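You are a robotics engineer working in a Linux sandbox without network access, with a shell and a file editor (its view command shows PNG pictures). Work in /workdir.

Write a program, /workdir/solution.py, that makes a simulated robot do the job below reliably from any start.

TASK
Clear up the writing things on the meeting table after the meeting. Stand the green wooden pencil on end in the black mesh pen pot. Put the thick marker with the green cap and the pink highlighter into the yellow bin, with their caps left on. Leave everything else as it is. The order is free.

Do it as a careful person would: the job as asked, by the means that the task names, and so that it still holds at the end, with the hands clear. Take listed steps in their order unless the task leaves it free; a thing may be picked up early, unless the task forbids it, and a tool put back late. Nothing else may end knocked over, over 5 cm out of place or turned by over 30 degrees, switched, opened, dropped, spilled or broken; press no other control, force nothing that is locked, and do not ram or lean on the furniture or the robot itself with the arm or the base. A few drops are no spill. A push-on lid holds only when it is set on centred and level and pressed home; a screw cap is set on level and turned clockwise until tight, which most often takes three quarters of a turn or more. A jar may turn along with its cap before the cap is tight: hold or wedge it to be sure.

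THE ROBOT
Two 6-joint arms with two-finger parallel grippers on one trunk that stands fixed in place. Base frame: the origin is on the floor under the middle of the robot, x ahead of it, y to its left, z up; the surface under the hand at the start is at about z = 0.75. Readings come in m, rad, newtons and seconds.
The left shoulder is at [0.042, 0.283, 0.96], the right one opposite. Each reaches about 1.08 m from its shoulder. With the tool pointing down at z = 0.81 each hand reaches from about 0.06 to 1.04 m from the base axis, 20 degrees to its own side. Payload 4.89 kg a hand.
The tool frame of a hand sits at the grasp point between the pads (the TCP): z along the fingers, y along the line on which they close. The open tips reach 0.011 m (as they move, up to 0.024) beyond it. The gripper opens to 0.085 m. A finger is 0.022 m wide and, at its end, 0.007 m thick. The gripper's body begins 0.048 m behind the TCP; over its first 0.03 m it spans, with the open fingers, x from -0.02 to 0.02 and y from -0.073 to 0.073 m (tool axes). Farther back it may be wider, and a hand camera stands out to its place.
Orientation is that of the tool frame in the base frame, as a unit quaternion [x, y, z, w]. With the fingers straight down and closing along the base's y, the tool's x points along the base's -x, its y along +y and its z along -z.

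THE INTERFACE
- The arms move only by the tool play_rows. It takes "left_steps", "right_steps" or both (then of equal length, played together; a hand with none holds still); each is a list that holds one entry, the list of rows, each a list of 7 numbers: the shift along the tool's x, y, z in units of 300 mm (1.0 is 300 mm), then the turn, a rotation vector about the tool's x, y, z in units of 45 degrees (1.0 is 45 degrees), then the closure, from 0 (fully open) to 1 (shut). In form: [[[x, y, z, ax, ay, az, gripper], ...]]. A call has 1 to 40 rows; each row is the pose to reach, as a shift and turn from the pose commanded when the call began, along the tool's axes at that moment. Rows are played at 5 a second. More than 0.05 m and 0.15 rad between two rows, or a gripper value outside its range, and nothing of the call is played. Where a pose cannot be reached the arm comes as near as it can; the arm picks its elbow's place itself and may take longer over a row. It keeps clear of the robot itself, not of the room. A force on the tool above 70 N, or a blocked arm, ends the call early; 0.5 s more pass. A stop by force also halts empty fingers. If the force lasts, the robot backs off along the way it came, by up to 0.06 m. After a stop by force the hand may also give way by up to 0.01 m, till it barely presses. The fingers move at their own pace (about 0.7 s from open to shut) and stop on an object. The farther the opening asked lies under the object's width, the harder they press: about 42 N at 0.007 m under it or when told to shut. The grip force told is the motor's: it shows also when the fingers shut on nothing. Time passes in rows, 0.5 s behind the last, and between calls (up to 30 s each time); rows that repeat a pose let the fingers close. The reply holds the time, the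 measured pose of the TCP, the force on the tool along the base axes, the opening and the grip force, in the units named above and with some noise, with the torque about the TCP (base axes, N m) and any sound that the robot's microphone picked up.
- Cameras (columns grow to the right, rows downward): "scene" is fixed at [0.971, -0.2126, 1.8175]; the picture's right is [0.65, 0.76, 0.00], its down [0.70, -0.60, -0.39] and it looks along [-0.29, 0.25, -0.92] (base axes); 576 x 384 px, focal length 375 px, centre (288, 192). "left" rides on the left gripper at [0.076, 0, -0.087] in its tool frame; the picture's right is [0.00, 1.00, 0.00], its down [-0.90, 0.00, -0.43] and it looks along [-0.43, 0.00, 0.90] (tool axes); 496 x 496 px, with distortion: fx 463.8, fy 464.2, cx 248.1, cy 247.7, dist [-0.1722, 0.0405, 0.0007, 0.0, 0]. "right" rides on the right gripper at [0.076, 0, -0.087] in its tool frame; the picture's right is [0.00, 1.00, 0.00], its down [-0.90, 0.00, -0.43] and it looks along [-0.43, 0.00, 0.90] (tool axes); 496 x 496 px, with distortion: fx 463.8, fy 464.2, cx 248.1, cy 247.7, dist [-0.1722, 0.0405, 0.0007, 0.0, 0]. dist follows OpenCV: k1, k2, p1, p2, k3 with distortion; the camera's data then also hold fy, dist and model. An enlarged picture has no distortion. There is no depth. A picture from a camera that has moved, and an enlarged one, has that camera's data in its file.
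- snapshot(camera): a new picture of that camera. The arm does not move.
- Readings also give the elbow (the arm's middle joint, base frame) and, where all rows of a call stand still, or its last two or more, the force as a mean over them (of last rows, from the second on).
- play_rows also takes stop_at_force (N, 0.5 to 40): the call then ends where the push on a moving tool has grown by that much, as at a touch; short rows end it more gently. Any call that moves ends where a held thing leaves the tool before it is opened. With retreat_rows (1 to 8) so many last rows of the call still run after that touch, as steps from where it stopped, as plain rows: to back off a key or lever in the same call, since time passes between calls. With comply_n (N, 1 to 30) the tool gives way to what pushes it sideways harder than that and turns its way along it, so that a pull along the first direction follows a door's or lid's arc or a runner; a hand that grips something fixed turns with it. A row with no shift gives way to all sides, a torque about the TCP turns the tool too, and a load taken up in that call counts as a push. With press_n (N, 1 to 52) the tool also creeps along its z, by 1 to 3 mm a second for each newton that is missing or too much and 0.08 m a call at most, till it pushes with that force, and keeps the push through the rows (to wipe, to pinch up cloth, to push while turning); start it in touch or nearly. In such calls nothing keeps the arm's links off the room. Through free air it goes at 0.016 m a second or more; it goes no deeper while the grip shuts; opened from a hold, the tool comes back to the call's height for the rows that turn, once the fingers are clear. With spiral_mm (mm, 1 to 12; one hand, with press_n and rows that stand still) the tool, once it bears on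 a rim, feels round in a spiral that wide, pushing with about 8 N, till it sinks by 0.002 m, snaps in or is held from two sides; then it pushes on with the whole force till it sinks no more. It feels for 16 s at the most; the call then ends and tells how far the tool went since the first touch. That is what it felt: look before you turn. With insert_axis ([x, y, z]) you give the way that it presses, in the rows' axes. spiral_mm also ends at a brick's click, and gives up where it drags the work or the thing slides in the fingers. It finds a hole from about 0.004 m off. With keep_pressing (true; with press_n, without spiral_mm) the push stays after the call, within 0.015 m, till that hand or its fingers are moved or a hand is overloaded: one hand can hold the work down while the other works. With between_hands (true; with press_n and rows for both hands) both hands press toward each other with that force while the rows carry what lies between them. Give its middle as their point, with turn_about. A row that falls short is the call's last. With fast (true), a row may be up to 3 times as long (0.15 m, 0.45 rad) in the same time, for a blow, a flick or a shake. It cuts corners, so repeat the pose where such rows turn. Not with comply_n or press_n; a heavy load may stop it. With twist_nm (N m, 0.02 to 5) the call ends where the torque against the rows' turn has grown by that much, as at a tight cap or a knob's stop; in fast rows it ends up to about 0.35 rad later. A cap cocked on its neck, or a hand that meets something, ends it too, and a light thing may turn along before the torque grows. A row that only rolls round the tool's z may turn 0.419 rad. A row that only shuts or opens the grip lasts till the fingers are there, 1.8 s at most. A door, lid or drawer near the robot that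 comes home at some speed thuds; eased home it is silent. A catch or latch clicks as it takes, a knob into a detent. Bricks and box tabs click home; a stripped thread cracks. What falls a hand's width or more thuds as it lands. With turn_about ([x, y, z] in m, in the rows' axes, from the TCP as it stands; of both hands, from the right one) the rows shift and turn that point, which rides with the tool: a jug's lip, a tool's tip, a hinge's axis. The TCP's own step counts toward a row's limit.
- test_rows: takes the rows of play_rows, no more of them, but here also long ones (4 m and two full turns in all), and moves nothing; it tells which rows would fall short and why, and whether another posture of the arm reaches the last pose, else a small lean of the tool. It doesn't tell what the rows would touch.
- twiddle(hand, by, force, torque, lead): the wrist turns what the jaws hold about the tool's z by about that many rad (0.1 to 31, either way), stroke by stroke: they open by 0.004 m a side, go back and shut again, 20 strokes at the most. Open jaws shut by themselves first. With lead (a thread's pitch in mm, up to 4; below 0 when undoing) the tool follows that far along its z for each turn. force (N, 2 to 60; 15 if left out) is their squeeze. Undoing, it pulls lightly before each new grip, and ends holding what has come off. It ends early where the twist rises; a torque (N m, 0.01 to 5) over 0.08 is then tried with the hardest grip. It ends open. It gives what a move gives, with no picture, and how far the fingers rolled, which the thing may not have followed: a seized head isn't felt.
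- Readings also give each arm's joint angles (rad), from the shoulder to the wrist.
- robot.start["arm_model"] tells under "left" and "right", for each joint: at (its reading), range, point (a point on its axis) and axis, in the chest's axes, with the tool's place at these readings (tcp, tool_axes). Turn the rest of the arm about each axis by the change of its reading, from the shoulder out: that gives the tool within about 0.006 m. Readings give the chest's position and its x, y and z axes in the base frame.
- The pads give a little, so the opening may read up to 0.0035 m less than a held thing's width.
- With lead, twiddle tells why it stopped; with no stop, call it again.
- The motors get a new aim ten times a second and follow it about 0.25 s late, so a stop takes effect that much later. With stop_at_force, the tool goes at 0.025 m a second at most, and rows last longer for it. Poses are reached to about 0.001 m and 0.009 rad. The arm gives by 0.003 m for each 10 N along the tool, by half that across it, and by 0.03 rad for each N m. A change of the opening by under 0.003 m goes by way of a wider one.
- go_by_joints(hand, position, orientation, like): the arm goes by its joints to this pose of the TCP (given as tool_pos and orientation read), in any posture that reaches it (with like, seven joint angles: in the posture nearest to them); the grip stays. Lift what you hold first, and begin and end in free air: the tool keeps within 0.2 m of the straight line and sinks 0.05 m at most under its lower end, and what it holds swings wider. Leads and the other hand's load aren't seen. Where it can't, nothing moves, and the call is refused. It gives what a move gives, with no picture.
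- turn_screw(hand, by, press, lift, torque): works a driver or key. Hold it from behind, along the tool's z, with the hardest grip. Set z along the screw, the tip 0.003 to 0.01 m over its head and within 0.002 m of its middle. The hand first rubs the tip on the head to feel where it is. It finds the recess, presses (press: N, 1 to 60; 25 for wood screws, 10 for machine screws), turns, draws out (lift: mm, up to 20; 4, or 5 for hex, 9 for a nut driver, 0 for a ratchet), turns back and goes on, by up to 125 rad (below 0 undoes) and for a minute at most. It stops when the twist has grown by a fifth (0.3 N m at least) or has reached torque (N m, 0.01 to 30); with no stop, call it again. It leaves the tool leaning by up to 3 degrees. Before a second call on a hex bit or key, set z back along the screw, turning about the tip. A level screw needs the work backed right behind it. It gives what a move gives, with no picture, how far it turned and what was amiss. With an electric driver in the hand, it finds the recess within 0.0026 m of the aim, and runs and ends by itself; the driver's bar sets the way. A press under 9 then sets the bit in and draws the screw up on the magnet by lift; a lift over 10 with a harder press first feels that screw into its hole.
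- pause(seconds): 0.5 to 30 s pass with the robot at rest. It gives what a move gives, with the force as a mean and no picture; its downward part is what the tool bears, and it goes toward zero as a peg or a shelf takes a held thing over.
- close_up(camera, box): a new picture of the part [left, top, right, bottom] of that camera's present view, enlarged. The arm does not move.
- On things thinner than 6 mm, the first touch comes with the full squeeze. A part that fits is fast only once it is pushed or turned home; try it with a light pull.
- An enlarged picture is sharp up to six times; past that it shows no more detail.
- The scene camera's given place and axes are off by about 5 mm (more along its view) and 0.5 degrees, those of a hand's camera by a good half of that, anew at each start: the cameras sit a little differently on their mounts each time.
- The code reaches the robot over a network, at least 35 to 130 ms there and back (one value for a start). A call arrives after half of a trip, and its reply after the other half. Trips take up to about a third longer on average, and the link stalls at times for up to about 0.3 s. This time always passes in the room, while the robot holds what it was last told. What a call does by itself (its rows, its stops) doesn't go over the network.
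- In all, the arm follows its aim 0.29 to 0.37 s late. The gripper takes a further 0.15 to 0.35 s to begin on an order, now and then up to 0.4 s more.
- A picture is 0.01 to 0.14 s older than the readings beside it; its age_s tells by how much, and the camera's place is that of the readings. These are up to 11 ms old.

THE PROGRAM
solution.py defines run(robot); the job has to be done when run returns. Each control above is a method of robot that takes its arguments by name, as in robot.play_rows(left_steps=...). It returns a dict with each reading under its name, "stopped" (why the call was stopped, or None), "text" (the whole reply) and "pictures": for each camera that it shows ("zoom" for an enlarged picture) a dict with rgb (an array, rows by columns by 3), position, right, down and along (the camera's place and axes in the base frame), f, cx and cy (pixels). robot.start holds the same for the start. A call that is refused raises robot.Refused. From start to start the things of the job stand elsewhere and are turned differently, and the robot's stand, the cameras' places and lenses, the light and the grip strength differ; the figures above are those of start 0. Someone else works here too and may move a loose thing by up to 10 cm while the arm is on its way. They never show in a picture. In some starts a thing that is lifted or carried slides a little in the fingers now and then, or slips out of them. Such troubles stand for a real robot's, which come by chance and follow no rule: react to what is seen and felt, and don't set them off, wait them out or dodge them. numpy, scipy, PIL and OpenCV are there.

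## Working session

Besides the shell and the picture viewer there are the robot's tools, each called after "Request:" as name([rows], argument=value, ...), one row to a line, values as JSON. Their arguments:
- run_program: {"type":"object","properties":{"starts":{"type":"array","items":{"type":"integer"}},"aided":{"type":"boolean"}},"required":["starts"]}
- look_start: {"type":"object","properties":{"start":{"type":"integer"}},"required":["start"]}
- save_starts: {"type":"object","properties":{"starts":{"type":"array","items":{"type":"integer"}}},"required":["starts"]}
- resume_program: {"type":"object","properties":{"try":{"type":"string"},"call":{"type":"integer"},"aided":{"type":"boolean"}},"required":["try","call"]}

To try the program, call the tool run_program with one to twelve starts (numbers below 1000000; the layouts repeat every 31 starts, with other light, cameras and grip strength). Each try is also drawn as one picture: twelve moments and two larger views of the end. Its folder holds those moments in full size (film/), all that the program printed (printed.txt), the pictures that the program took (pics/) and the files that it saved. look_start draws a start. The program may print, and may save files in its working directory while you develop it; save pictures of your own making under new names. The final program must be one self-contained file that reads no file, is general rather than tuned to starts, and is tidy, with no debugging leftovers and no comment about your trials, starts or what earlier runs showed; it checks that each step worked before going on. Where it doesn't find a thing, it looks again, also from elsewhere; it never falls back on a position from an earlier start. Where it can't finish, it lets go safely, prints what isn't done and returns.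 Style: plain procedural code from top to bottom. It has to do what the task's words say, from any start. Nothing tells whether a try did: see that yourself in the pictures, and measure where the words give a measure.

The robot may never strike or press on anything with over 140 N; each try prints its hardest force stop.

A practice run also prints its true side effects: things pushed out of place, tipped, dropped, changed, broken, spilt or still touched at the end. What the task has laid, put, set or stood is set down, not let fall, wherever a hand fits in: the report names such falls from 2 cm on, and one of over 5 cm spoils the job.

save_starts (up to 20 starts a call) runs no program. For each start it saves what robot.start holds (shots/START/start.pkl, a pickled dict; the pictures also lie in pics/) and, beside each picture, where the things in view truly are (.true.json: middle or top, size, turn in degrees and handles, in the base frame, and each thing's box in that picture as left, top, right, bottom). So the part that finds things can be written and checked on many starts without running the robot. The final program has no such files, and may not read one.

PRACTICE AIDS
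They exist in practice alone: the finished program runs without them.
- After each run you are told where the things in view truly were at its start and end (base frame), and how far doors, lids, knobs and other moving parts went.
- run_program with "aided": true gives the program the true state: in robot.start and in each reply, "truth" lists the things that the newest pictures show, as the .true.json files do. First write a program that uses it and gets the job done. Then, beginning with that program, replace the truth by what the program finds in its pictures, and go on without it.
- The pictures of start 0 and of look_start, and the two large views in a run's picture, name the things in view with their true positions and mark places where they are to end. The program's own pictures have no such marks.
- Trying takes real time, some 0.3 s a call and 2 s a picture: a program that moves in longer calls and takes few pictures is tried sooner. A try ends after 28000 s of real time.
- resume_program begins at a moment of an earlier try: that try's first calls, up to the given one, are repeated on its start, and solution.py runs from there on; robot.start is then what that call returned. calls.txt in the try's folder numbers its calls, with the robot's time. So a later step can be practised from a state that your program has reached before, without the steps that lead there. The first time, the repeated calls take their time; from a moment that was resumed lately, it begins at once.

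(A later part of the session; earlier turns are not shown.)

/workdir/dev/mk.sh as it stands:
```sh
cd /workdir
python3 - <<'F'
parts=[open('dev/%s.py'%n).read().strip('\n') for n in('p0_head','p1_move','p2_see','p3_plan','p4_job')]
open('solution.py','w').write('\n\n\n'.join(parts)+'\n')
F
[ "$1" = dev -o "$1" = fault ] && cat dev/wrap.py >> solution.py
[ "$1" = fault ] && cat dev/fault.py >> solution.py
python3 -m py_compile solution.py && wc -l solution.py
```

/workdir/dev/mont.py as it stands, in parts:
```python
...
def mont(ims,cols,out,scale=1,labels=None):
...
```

Request:
run_program(starts=[940000,857907,35,43,66,36], aided=true)

```text
start 940000: the program ran to its end; ended at 284 s after 92 calls; force stops 0; side effects: none; picture: runs/014_start940000/film.png
truly, at the start (base frame, m): whiteboard marker middle [0.819, 0.282, 0.759], turned -70.0 degrees; parts bin middle [0.925, 0.0, 0.805], turned -86.0 degrees; pencil middle [0.7, -0.081, 0.754], turned -70.0 degrees; pen pot middle [0.65, -0.309, 0.799], turned -79.0 degrees; highlighter middle [0.719, 0.122, 0.759], turned -70.0 degrees; highlighter cap middle [0.743, 0.073, 0.759], turned -70.0 degrees
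truly, at the end (base frame, m): whiteboard marker middle [0.916, -0.017, 0.765], turned 53.0 degrees; parts bin middle [0.925, 0.0, 0.805], turned -86.0 degrees; pencil middle [0.616, -0.316, 0.84], turned -170.0 degrees; pen pot middle [0.646, -0.31, 0.799], turned -78.0 degrees; highlighter middle [0.925, 0.005, 0.765], turned -128.0 degrees
truly, parts that move: cable box lid turns from 0 (shut) to 105 (open) degrees: -0 at the start, -0 to -0 on the way, -0 at the end

start 857907: the program ran to its end; ended at 298 s after 93 calls; force stops 0; side effects: none; picture: runs/014_start857907/film.png
truly, at the start (base frame, m): whiteboard marker middle [0.819, 0.282, 0.759], turned -70.0 degrees; parts bin middle [0.951, -0.009, 0.805], turned 6.0 degrees; pencil middle [0.7, -0.081, 0.754], turned -70.0 degrees; pen pot middle [0.831, -0.323, 0.799], turned -12.0 degrees; highlighter middle [0.719, 0.122, 0.759], turned -70.0 degrees; marker cap middle [0.843, 0.233, 0.759], turned -70.0 degrees; highlighter cap middle [0.743, 0.073, 0.759], turned -70.0 degrees
truly, at the end (base frame, m): whiteboard marker middle [0.977, -0.014, 0.765], turned 52.0 degrees; parts bin middle [0.951, -0.009, 0.805], turned 6.0 degrees; pencil middle [0.862, -0.34, 0.84], turned -63.0 degrees; pen pot middle [0.835, -0.325, 0.799], turned -11.0 degrees; highlighter middle [0.962, -0.028, 0.765], turned 55.0 degrees
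truly, parts that move: cable box lid turns from 0 (shut) to 105 (open) degrees: -0 at the start, -0 to -0 on the way, -0 at the end

start 35: the program ran to its end; ended at 273 s after 88 calls; force stops 0; side effects: none; picture: runs/014_start35/film.png
truly, at the start (base frame, m): whiteboard marker middle [0.819, 0.282, 0.759], turned -70.0 degrees; parts bin middle [0.95, 0.018, 0.805], turned 59.0 degrees; pencil middle [0.7, -0.081, 0.754], turned -70.0 degrees; pen pot middle [0.662, -0.375, 0.799], turned 23.0 degrees; highlighter middle [0.719, 0.122, 0.759], turned -70.0 degrees; marker cap middle [0.843, 0.233, 0.759], turned -70.0 degrees; highlighter cap middle [0.743, 0.073, 0.759], turned -70.0 degrees
truly, at the end (base frame, m): whiteboard marker middle [0.963, 0.012, 0.764], turned -175.0 degrees; parts bin middle [0.95, 0.018, 0.805], turned 59.0 degrees; pencil middle [0.631, -0.368, 0.84], turned 152.0 degrees; pen pot middle [0.662, -0.375, 0.799], turned 23.0 degrees; highlighter middle [0.939, -0.004, 0.765], turned 10.0 degrees
truly, parts that move: cable box lid turns from 0 (shut) to 105 (open) degrees: -0 at the start, -0 to -0 on the way, -0 at the end

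start 43: the program ran to its end; ended at 311 s after 93 calls; force stops 0; side effects: none; picture: runs/014_start43/film.png
truly, at the start (base frame, m): whiteboard marker middle [0.869, 0.332, 0.759], turned -70.0 degrees; parts bin middle [0.962, 0.024, 0.805], turned 88.0 degrees; pencil middle [0.75, -0.031, 0.754], turned -70.0 degrees; pen pot middle [0.774, -0.336, 0.799], turned 61.0 degrees; highlighter middle [0.769, 0.172, 0.759], turned -70.0 degrees
truly, at the end (base frame, m): whiteboard marker middle [0.965, 0.037, 0.765], turned 125.0 degrees; parts bin middle [0.962, 0.024, 0.805], turned 88.0 degrees; pencil middle [0.804, -0.332, 0.84], turned 12.0 degrees; pen pot middle [0.774, -0.336, 0.799], turned 61.0 degrees; highlighter middle [0.95, -0.001, 0.765], turned 37.0 degrees
truly, parts that move: cable box lid turns from 0 (shut) to 105 (open) degrees: -0 at the start, -0 to -0 on the way, -0 at the end

start 66: the program ran to its end; ended at 278 s after 89 calls; force stops 0; side effects: none; picture: runs/014_start66/film.png
truly, at the start (base frame, m): whiteboard marker middle [0.819, 0.282, 0.759], turned -70.0 degrees; parts bin middle [0.95, 0.018, 0.805], turned 59.0 degrees; pencil middle [0.7, -0.081, 0.754], turned -70.0 degrees; pen pot middle [0.662, -0.375, 0.799], turned 23.0 degrees; highlighter middle [0.719, 0.122, 0.759], turned -70.0 degrees
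truly, at the end (base frame, m): whiteboard marker middle [0.959, 0.016, 0.765], turned 10.0 degrees; parts bin middle [0.95, 0.018, 0.805], turned 59.0 degrees; pencil middle [0.635, -0.397, 0.84], turned -142.0 degrees; pen pot middle [0.659, -0.378, 0.799], turned 22.0 degrees; highlighter middle [0.946, -0.009, 0.779], turned 11.0 degrees
truly, parts that move: cable box lid turns from 0 (shut) to 105 (open) degrees: -0 at the start, -0 to -0 on the way, -0 at the end

start 36: the program ran to its end; ended at 292 s after 89 calls; force stops 0; side effects: none; picture: runs/014_start36/film.png
truly, at the start (base frame, m): whiteboard marker middle [0.869, 0.282, 0.759], turned -70.0 degrees; parts bin middle [1.002, -0.06, 0.805], turned -11.0 degrees; pencil middle [0.75, -0.081, 0.754], turned -70.0 degrees; pen pot middle [0.888, -0.286, 0.799], turned 46.0 degrees; highlighter middle [0.769, 0.122, 0.759], turned -70.0 degrees; highlighter cap middle [0.793, 0.073, 0.759], turned -70.0 degrees
truly, at the end (base frame, m): whiteboard marker middle [0.988, -0.083, 0.765], turned 69.0 degrees; parts bin middle [1.002, -0.06, 0.805], turned -11.0 degrees; pencil middle [0.91, -0.264, 0.84], turned 80.0 degrees; pen pot middle [0.888, -0.286, 0.799], turned 46.0 degrees; highlighter middle [1.029, -0.045, 0.765], turned -142.0 degrees
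truly, parts that move: cable box lid turns from 0 (shut) to 105 (open) degrees: -0 at the start, -0 to -0 on the way, -0 at the end
```

```bash
cd /workdir; python3 dev/sum.py runs/014_* | cut -c1-140; grep -h held_pencil_as_seen runs/014_*/log.txt | cut -c1-100
```

```text
== runs/014_start35
   3 plans, min 0.0077 []
     36 INHAND marker along 3.6 off [-0.1 -0.2  2.8] tilt 100 model 84
     85 INHAND highlighter along 4.9 off [-0.2  0.3  1.5] tilt 102 model 82
   END pencil off pot 0.032 z 0.840 tilt 6 | pens z 0.764 0.765
== runs/014_start36
   3 plans, min -0.0055 []
   END pencil off pot 0.031 z 0.840 tilt 9 | pens z 0.765 0.765
== runs/014_start43
   3 plans, min 0.0055 []
   END pencil off pot 0.030 z 0.840 tilt 9 | pens z 0.765 0.765
== runs/014_start66
   3 plans, min 0.0069 []
     140 > pot_is_still_there = None
   END pencil off pot 0.031 z 0.840 tilt 8 | pens z 0.765 0.779
== runs/014_start857907
   3 plans, min 0.0089 []
     137 INHAND pencil along -1.8 off [1.9 0.1 3.2] tilt 3 model 8
     142 INHAND pencil along -2.0 off [1.3 0.  2.2] tilt 4 model 8
     148 INHAND pencil along -2.0 off [1.6 0.3 2.6] tilt 4 model 8
   END pencil off pot 0.031 z 0.840 tilt 4 | pens z 0.765 0.765
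== runs/014_start940000
   3 plans, min 0.0085 []
     35 INHAND marker along -1.9 off [-0.  -0.3  0.3] tilt 76 model 83
   END pencil off pot 0.031 z 0.840 tilt 8 | pens z 0.765 0.765
   > held_pencil_as_seen right = ([-0.028, 0.0, 0.044], [0.852, 0.008, -0.524])
   > held_pencil_as_seen right = ([-0.028, 0.0, 0.045], [0.849, -0.0, -0.528])
   > held_pencil_as_seen right = ([-0.028, 0.0, 0.044], [0.855, -0.001, -0.518])
   > held_pencil_as_seen right = ([-0.027, 0.0, 0.044], [0.856, 0.005, -0.516])
   > held_pencil_as_seen right = ([-0.028, 0.0, 0.044], [0.856, 0.001, -0.517])
   > held_pencil_as_seen right = ([-0.028, 0.0, 0.044], [0.852, 0.005, -0.523])
```

```bash
cd /workdir; bash dev/mk.sh; grep -n -i "truth\|open(\|pickle\|debug\|start [0-9]\|trial\|import " solution.py; md5sum solution.py; cp solution.py dev/final_v1.py
```

```text
1122 solution.py
7:import cv2
8:import numpy as np
9:from scipy.optimize import least_squares
10:from scipy.spatial.transform import Rotation
fcd87e2f964931308b28cd25686a64c2  solution.py
```

Request:
run_program(starts=[20,21,22,23,24,25,26,27,28,29,30], aided=false)

```text
start 20: the program ran to its end; ended at 242 s after 88 calls; force stops 0; side effects: none; picture: runs/015_start20/film.png
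truly, at the start (base frame, m): whiteboard marker middle [0.869, 0.282, 0.759], turned -70.0 degrees; parts bin middle [0.988, 0.03, 0.805], turned -27.0 degrees; pencil middle [0.75, -0.081, 0.754], turned -70.0 degrees; pen pot middle [0.707, -0.275, 0.799], turned -47.0 degrees; highlighter middle [0.769, 0.122, 0.759], turned -70.0 degrees
truly, at the end (base frame, m): whiteboard marker middle [1.02, 0.01, 0.764], turned 10.0 degrees; parts bin middle [0.988, 0.03, 0.805], turned -27.0 degrees; pencil middle [0.683, -0.298, 0.839], turned -105.0 degrees; pen pot middle [0.705, -0.277, 0.799], turned -48.0 degrees; highlighter middle [0.99, 0.017, 0.765], turned 13.0 degrees
truly, parts that move: cable box lid turns from 0 (shut) to 105 (open) degrees: -0 at the start, -0 to -0 on the way, -0 at the end

start 21: the program ran to its end; ended at 228 s after 87 calls; force stops 0; side effects: none; picture: runs/015_start21/film.png
truly, at the start (base frame, m): whiteboard marker middle [0.819, 0.282, 0.759], turned -70.0 degrees; parts bin middle [0.916, 0.046, 0.805], turned -52.0 degrees; pencil middle [0.7, -0.081, 0.754], turned -70.0 degrees; pen pot middle [0.784, -0.435, 0.799], turned 158.0 degrees; highlighter middle [0.719, 0.122, 0.759], turned -70.0 degrees
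truly, at the end (base frame, m): whiteboard marker middle [0.934, 0.036, 0.765], turned 175.0 degrees; parts bin middle [0.916, 0.046, 0.805], turned -52.0 degrees; pencil middle [0.811, -0.42, 0.84], turned -3.0 degrees; pen pot middle [0.784, -0.435, 0.799], turned 158.0 degrees; highlighter middle [0.908, 0.065, 0.765], turned -4.0 degrees
truly, parts that move: cable box lid turns from 0 (shut) to 105 (open) degrees: -0 at the start, -0 to -0 on the way, -0 at the end

start 22: the program ran to its end; ended at 226 s after 86 calls; force stops 0; side effects: none; picture: runs/015_start22/film.png
truly, at the start (base frame, m): whiteboard marker middle [0.819, 0.282, 0.759], turned -70.0 degrees; parts bin middle [0.933, 0.004, 0.805], turned -73.0 degrees; pencil middle [0.7, -0.081, 0.754], turned -70.0 degrees; pen pot middle [0.787, -0.272, 0.799], turned 42.0 degrees; highlighter middle [0.719, 0.122, 0.759], turned -70.0 degrees
truly, at the end (base frame, m): whiteboard marker middle [0.957, -0.018, 0.765], turned 148.0 degrees; parts bin middle [0.933, 0.004, 0.805], turned -73.0 degrees; pencil middle [0.768, -0.247, 0.84], turned 139.0 degrees; pen pot middle [0.787, -0.272, 0.799], turned 42.0 degrees; highlighter middle [0.93, 0.004, 0.765], turned -29.0 degrees
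truly, parts that move: cable box lid turns from 0 (shut) to 105 (open) degrees: -0 at the start, -0 to -0 on the way, -0 at the end

start 23: the program ran to its end; ended at 266 s after 93 calls; force stops 0; side effects: none; picture: runs/015_start23/film.png
truly, at the start (base frame, m): whiteboard marker middle [0.819, 0.282, 0.759], turned -70.0 degrees; parts bin middle [0.922, -0.071, 0.805], turned 27.0 degrees; pencil middle [0.7, -0.081, 0.754], turned -70.0 degrees; pen pot middle [0.839, -0.312, 0.799], turned -25.0 degrees; highlighter middle [0.719, 0.122, 0.759], turned -70.0 degrees
truly, at the end (base frame, m): whiteboard marker middle [0.949, -0.073, 0.765], turned 160.0 degrees; parts bin middle [0.922, -0.071, 0.805], turned 27.0 degrees; pencil middle [0.833, -0.28, 0.84], turned 91.0 degrees; pen pot middle [0.839, -0.31, 0.799], turned -24.0 degrees; highlighter middle [0.9, -0.076, 0.765], turned -21.0 degrees
truly, parts that move: cable box lid turns from 0 (shut) to 105 (open) degrees: -0 at the start, -0 to -0 on the way, -0 at the end

start 24: the program ran to its end; ended at 253 s after 93 calls; force stops 0; side effects: none; picture: runs/015_start24/film.png
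truly, at the start (base frame, m): whiteboard marker middle [0.819, 0.232, 0.759], turned -70.0 degrees; parts bin middle [0.943, -0.002, 0.805], turned 0.0 degrees; pencil middle [0.7, -0.131, 0.754], turned -70.0 degrees; pen pot middle [0.73, -0.289, 0.799], turned 39.0 degrees; highlighter middle [0.719, 0.072, 0.759], turned -70.0 degrees
truly, at the end (base frame, m): whiteboard marker middle [0.97, -0.007, 0.765], turned 136.0 degrees; parts bin middle [0.943, -0.002, 0.805], turned 0.0 degrees; pencil middle [0.714, -0.316, 0.84], turned -125.0 degrees; pen pot middle [0.73, -0.289, 0.799], turned 39.0 degrees; highlighter middle [0.92, -0.009, 0.765], turned -43.0 degrees
truly, parts that move: cable box lid turns from 0 (shut) to 105 (open) degrees: -0 at the start, -0 to -0 on the way, -0 at the end

start 25: the program ran to its end; ended at 238 s after 88 calls; force stops 0; side effects: none; picture: runs/015_start25/film.png
truly, at the start (base frame, m): whiteboard marker middle [0.869, 0.282, 0.759], turned -70.0 degrees; parts bin middle [0.98, 0.02, 0.805], turned -20.0 degrees; pencil middle [0.75, -0.081, 0.754], turned -70.0 degrees; pen pot middle [0.836, -0.334, 0.799], turned -12.0 degrees; highlighter middle [0.769, 0.122, 0.759], turned -70.0 degrees; highlighter cap middle [0.793, 0.073, 0.759], turned -70.0 degrees; marker cap middle [0.893, 0.233, 0.759], turned -70.0 degrees
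truly, at the end (base frame, m): whiteboard marker middle [1.006, 0.013, 0.765], turned -165.0 degrees; parts bin middle [0.98, 0.02, 0.805], turned -20.0 degrees; pencil middle [0.862, -0.318, 0.84], turned 35.0 degrees; pen pot middle [0.836, -0.334, 0.799], turned -12.0 degrees; highlighter middle [0.986, 0.001, 0.777], turned 15.0 degrees
truly, parts that move: cable box lid turns from 0 (shut) to 105 (open) degrees: -0 at the start, -0 to -0 on the way, -0 at the end

start 26: the program ran to its end; ended at 268 s after 90 calls; force stops 0; side effects: none; picture: runs/015_start26/film.png
truly, at the start (base frame, m): whiteboard marker middle [0.869, 0.282, 0.759], turned -70.0 degrees; parts bin middle [0.997, -0.003, 0.805], turned 168.0 degrees; pencil middle [0.75, -0.081, 0.754], turned -70.0 degrees; pen pot middle [0.846, -0.227, 0.799], turned -14.0 degrees; highlighter middle [0.769, 0.122, 0.759], turned -70.0 degrees
truly, at the end (base frame, m): whiteboard marker middle [1.002, -0.009, 0.764], turned -76.0 degrees; parts bin middle [0.997, -0.003, 0.805], turned 168.0 degrees; pencil middle [0.88, -0.241, 0.84], turned -26.0 degrees; pen pot middle [0.851, -0.23, 0.799], turned -15.0 degrees; highlighter middle [0.977, -0.023, 0.78], turned 104.0 degrees
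truly, parts that move: cable box lid turns from 0 (shut) to 105 (open) degrees: -0 at the start, -0 to -0 on the way, -0 at the end

start 27: the program ran to its end; ended at 279 s after 99 calls; force stops 0; side effects: none; picture: runs/015_start27/film.png
truly, at the start (base frame, m): whiteboard marker middle [0.819, 0.332, 0.759], turned -70.0 degrees; parts bin middle [0.896, 0.076, 0.805], turned -108.0 degrees; pencil middle [0.7, -0.031, 0.754], turned -70.0 degrees; pen pot middle [0.831, -0.138, 0.799], turned -145.0 degrees; highlighter middle [0.719, 0.172, 0.759], turned -70.0 degrees; highlighter cap middle [0.743, 0.123, 0.759], turned -70.0 degrees
truly, at the end (base frame, m): whiteboard marker middle [0.889, 0.061, 0.765], turned 26.0 degrees; parts bin middle [0.896, 0.076, 0.805], turned -108.0 degrees; pencil middle [0.86, -0.148, 0.84], turned -16.0 degrees; pen pot middle [0.831, -0.138, 0.799], turned -145.0 degrees; highlighter middle [0.907, 0.092, 0.765], turned 24.0 degrees
truly, parts that move: cable box lid turns from 0 (shut) to 105 (open) degrees: -0 at the start, -0 to -0 on the way, -0 at the end

start 28: the program ran to its end; ended at 251 s after 90 calls; force stops 0; side effects: none; picture: runs/015_start28/film.png
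truly, at the start (base frame, m): whiteboard marker middle [0.819, 0.332, 0.759], turned -70.0 degrees; parts bin middle [0.893, -0.075, 0.805], turned 135.0 degrees; pencil middle [0.7, -0.031, 0.754], turned -70.0 degrees; pen pot middle [0.798, -0.371, 0.799], turned 88.0 degrees; highlighter middle [0.719, 0.172, 0.759], turned -70.0 degrees
truly, at the end (base frame, m): whiteboard marker middle [0.908, -0.086, 0.765], turned 1.0 degrees; parts bin middle [0.893, -0.075, 0.805], turned 135.0 degrees; pencil middle [0.828, -0.388, 0.84], turned -33.0 degrees; pen pot middle [0.8, -0.372, 0.799], turned 88.0 degrees; highlighter middle [0.88, -0.06, 0.765], turned 1.0 degrees
truly, parts that move: cable box lid turns from 0 (shut) to 105 (open) degrees: -0 at the start, -0 to -0 on the way, -0 at the end

start 29: the program ran to its end; ended at 260 s after 92 calls; force stops 0; side effects: none; picture: runs/015_start29/film.png
truly, at the start (base frame, m): whiteboard marker middle [0.869, 0.232, 0.759], turned -70.0 degrees; parts bin middle [0.936, -0.026, 0.805], turned -84.0 degrees; pencil middle [0.75, -0.131, 0.754], turned -70.0 degrees; pen pot middle [0.796, -0.488, 0.799], turned 175.0 degrees; highlighter middle [0.769, 0.072, 0.759], turned -70.0 degrees
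truly, at the end (base frame, m): whiteboard marker middle [0.942, -0.015, 0.765], turned -135.0 degrees; parts bin middle [0.937, -0.026, 0.805], turned -84.0 degrees; pencil middle [0.799, -0.457, 0.84], turned 115.0 degrees; pen pot middle [0.796, -0.488, 0.799], turned 175.0 degrees; highlighter middle [0.94, -0.043, 0.765], turned 45.0 degrees
truly, parts that move: cable box lid turns from 0 (shut) to 105 (open) degrees: -0 at the start, -0 to -0 on the way, -0 at the end

start 30: the program ran to its end; ended at 382 s after 125 calls; force stops 0; side effects: none; picture: runs/015_start30/film.png
truly, at the start (base frame, m): whiteboard marker middle [0.819, 0.182, 0.759], turned -70.0 degrees; parts bin middle [0.981, -0.086, 0.805], turned -89.0 degrees; pencil middle [0.7, -0.181, 0.754], turned -70.0 degrees; pen pot middle [0.811, -0.122, 0.799], turned 147.0 degrees; highlighter middle [0.719, 0.022, 0.759], turned -70.0 degrees
truly, at the end (base frame, m): whiteboard marker middle [0.988, -0.09, 0.765], turned 35.0 degrees; parts bin middle [0.981, -0.086, 0.805], turned -89.0 degrees; pencil middle [0.831, -0.099, 0.84], turned 6.0 degrees; pen pot middle [0.811, -0.122, 0.799], turned 147.0 degrees; highlighter middle [1.029, -0.083, 0.765], turned -166.0 degrees
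truly, parts that move: cable box lid turns from 0 (shut) to 105 (open) degrees: -0 at the start, -0 to -0 on the way, -0 at the end
```

```bash
cd /workdir; wc -c runs/015_*/printed.txt | tail -12; ls runs/015_start30 runs/015_start30/film; ls runs/015_start30/pics | grep png | tr '\n' ' '; head -3 runs/015_start30/calls.txt | cut -c1-200; cat dev/mont.py
```

```text
0 runs/015_start20/printed.txt
0 runs/015_start21/printed.txt
0 runs/015_start22/printed.txt
0 runs/015_start23/printed.txt
0 runs/015_start24/printed.txt
0 runs/015_start25/printed.txt
0 runs/015_start26/printed.txt
0 runs/015_start27/printed.txt
0 runs/015_start28/printed.txt
0 runs/015_start29/printed.txt
0 runs/015_start30/printed.txt
0 total
runs/015_start30:
calls.txt
film
film.png
pics
printed.txt
solution.py

runs/015_start30/film:
00_0s.png
01_20s.png
02_63s.png
03_82s.png
04_96s.png
05_137s.png
06_172s.png
07_206s.png
08_248s.png
09_290s.png
10_345s.png
11_382s.png
000_left.png 000_right.png 000_scene.png 003_scene.png 006_right.png 010_left.png 014_right.png 019_left.png 023_left.png 039_scene.png 042_right.png 046_left.png 050_right.png 053_right.png 056_right.png 066_right.png 073_right.png 077_scene.png 079_right.png 083_left.png 087_right.png 090_right.png 093_right.png 103_right.png 110_right.png 113_scene.png 115_right.png 117_right.png 121_right.png 123_right.png 127_right.png 135_right.png 137_scene.png 141_right.png 148_right.png 150_right.png 152_right.png 155_scene.png 1 2.3 s play_rows
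2 4.5 s play_rows
3 4.6 s snapshot
import cv2,numpy as np,sys
def mont(ims,cols,out,scale=1,labels=None):
    h=max(i.shape[0] for i in ims);w=max(i.shape[1] for i in ims)
    rows=(len(ims)+cols-1)//cols
    M=np.zeros((rows*h,cols*w,3),np.uint8)
    for k,i in enumerate(ims):
        i=i.copy()
        if labels: cv2.putText(i,str(labels[k]),(3,15),0,0.5,(255,255,255),1)
        M[k//cols*h:k//cols*h+i.shape[0],k%cols*w:k%cols*w+i.shape[1]]=i
    if scale!=1: M=cv2.resize(M,None,fx=scale,fy=scale,interpolation=cv2.INTER_AREA)
    cv2.imwrite(out,M)
if __name__=='__main__':
    out=sys.argv[1];cols=int(sys.argv[2]);sc=float(sys.argv[3])
    mont([cv2.imread(f) for f in sys.argv[4:]],cols,out,sc,[f.replace('pics/','')[-28:] for f in sys.argv[4:]])
```

View /workdir/runs/015_start30/film.png

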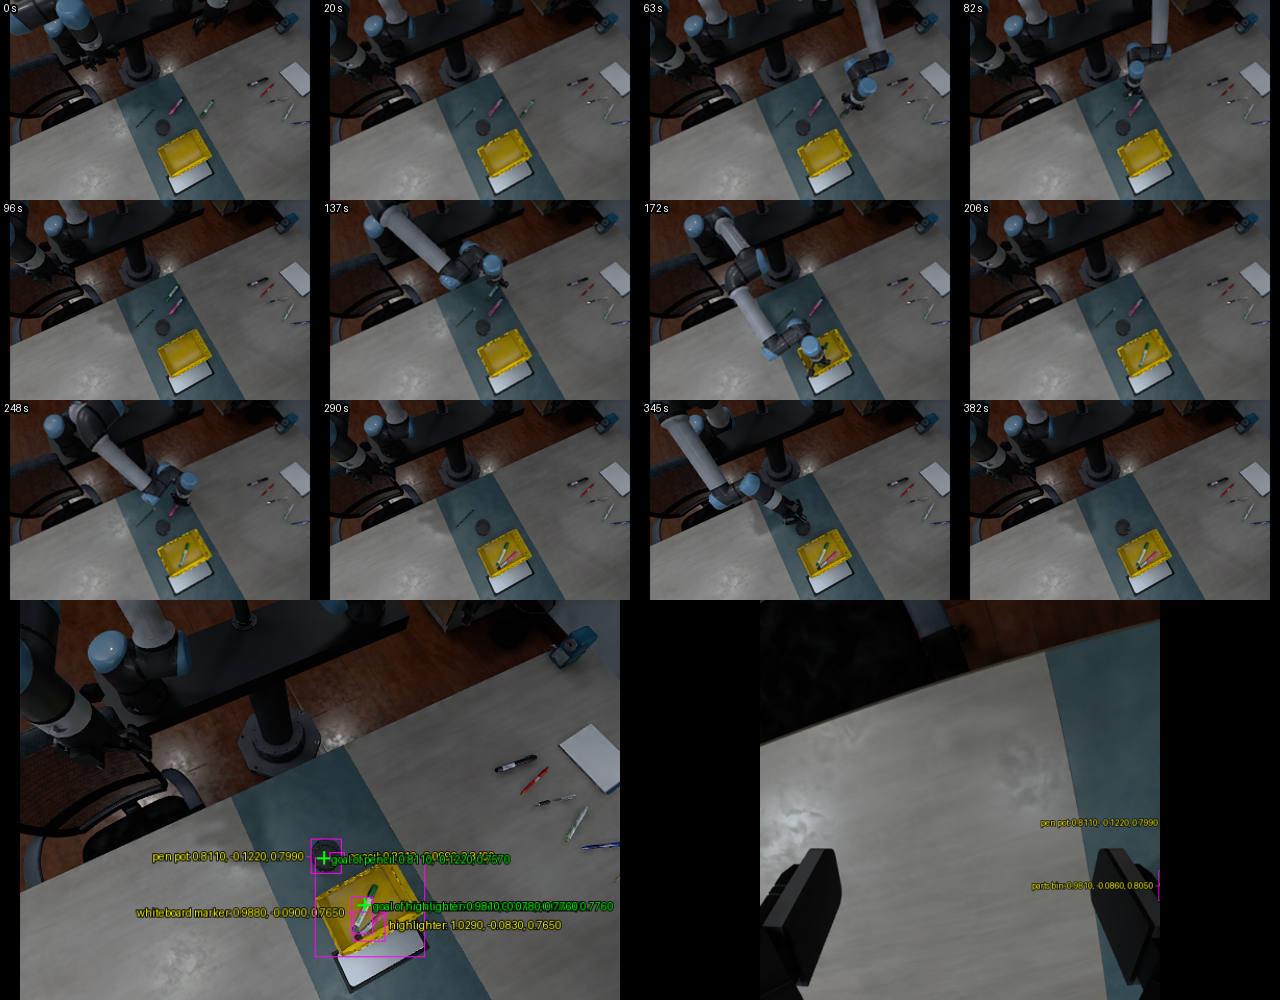

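```bash
cd /workdir; python3 - <<'E' && echo ok
import sys,glob,cv2,numpy as np
sys.path.insert(0,'dev')
from mont import mont
ims=[];lab=[]
for s in range(20,31):
    fs=[f for f in sorted(glob.glob(f'runs/015_start{s}/pics/*.png')) if 'scene' not in f]
    best=None
    for f in fs:
        im=cv2.imread(f); b,g,r=cv2.split(im.astype(float))
        y=((np.minimum(r,g)-b)/(np.maximum(r,g)+15)>0.45); pk=((np.minimum(r,1.6*b)-g)/(r+15)>0.25)
        near=cv2.dilate(y.astype(np.uint8),np.ones((9,9)))>0
        if y[100:330,130:370].mean()>0.5 and (pk&near).sum()>150: best=im
    ims+= [best[30:400,63:433], cv2.imread(fs[-1])[30:400,63:433]]; lab+=[f'{s} bin',f'{s} pot']
mont(ims,6,'dev/m1.png',0.62,lab)
E
```

```text
ok
```

View /workdir/dev/m1.png

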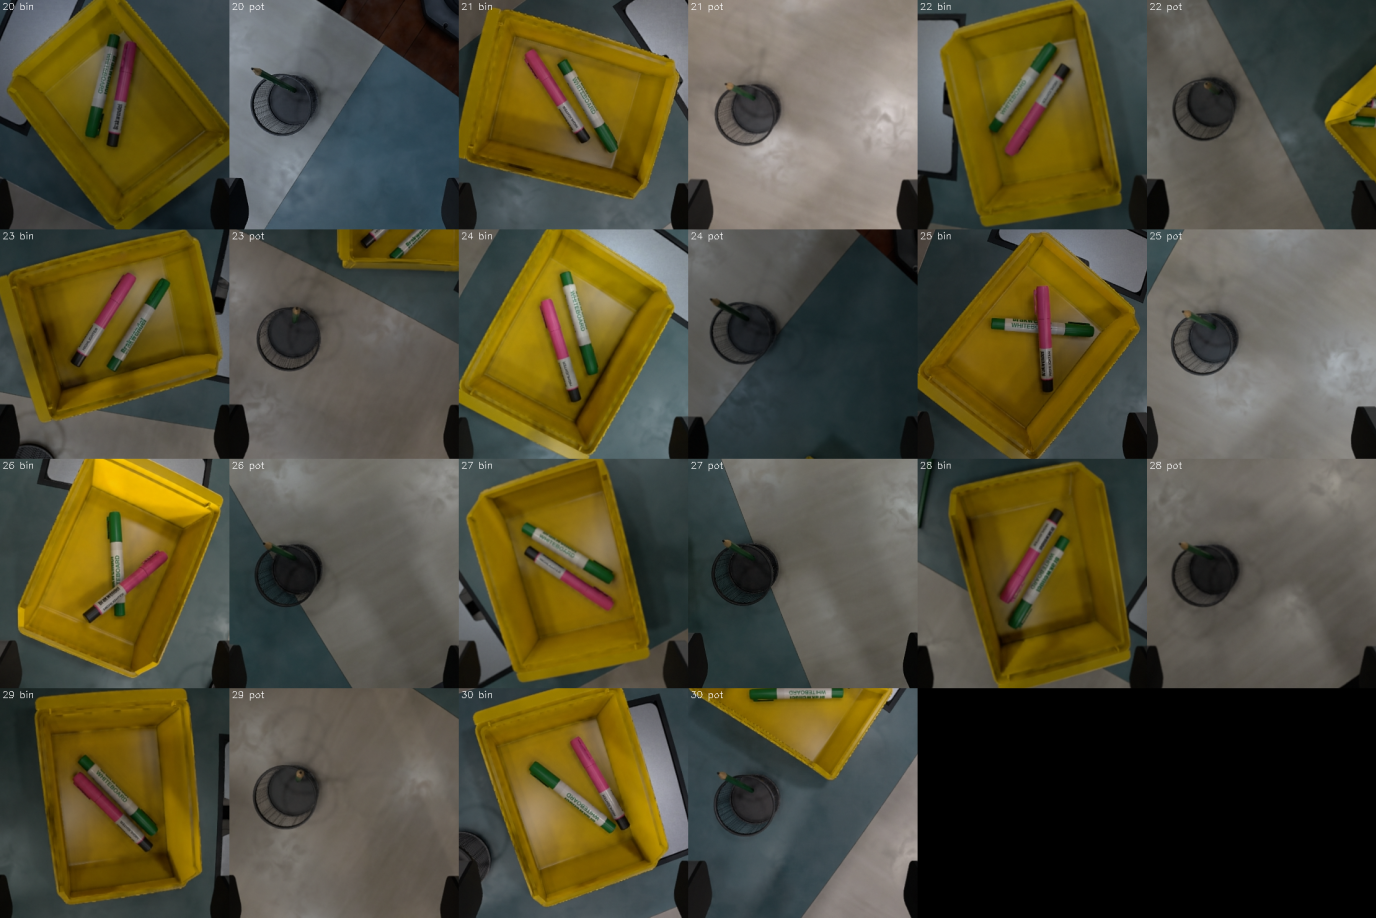

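```bash
cd /workdir; md5sum solution.py runs/015_start20/solution.py
```

```text
fcd87e2f964931308b28cd25686a64c2  solution.py
fcd87e2f964931308b28cd25686a64c2  runs/015_start20/solution.py
```

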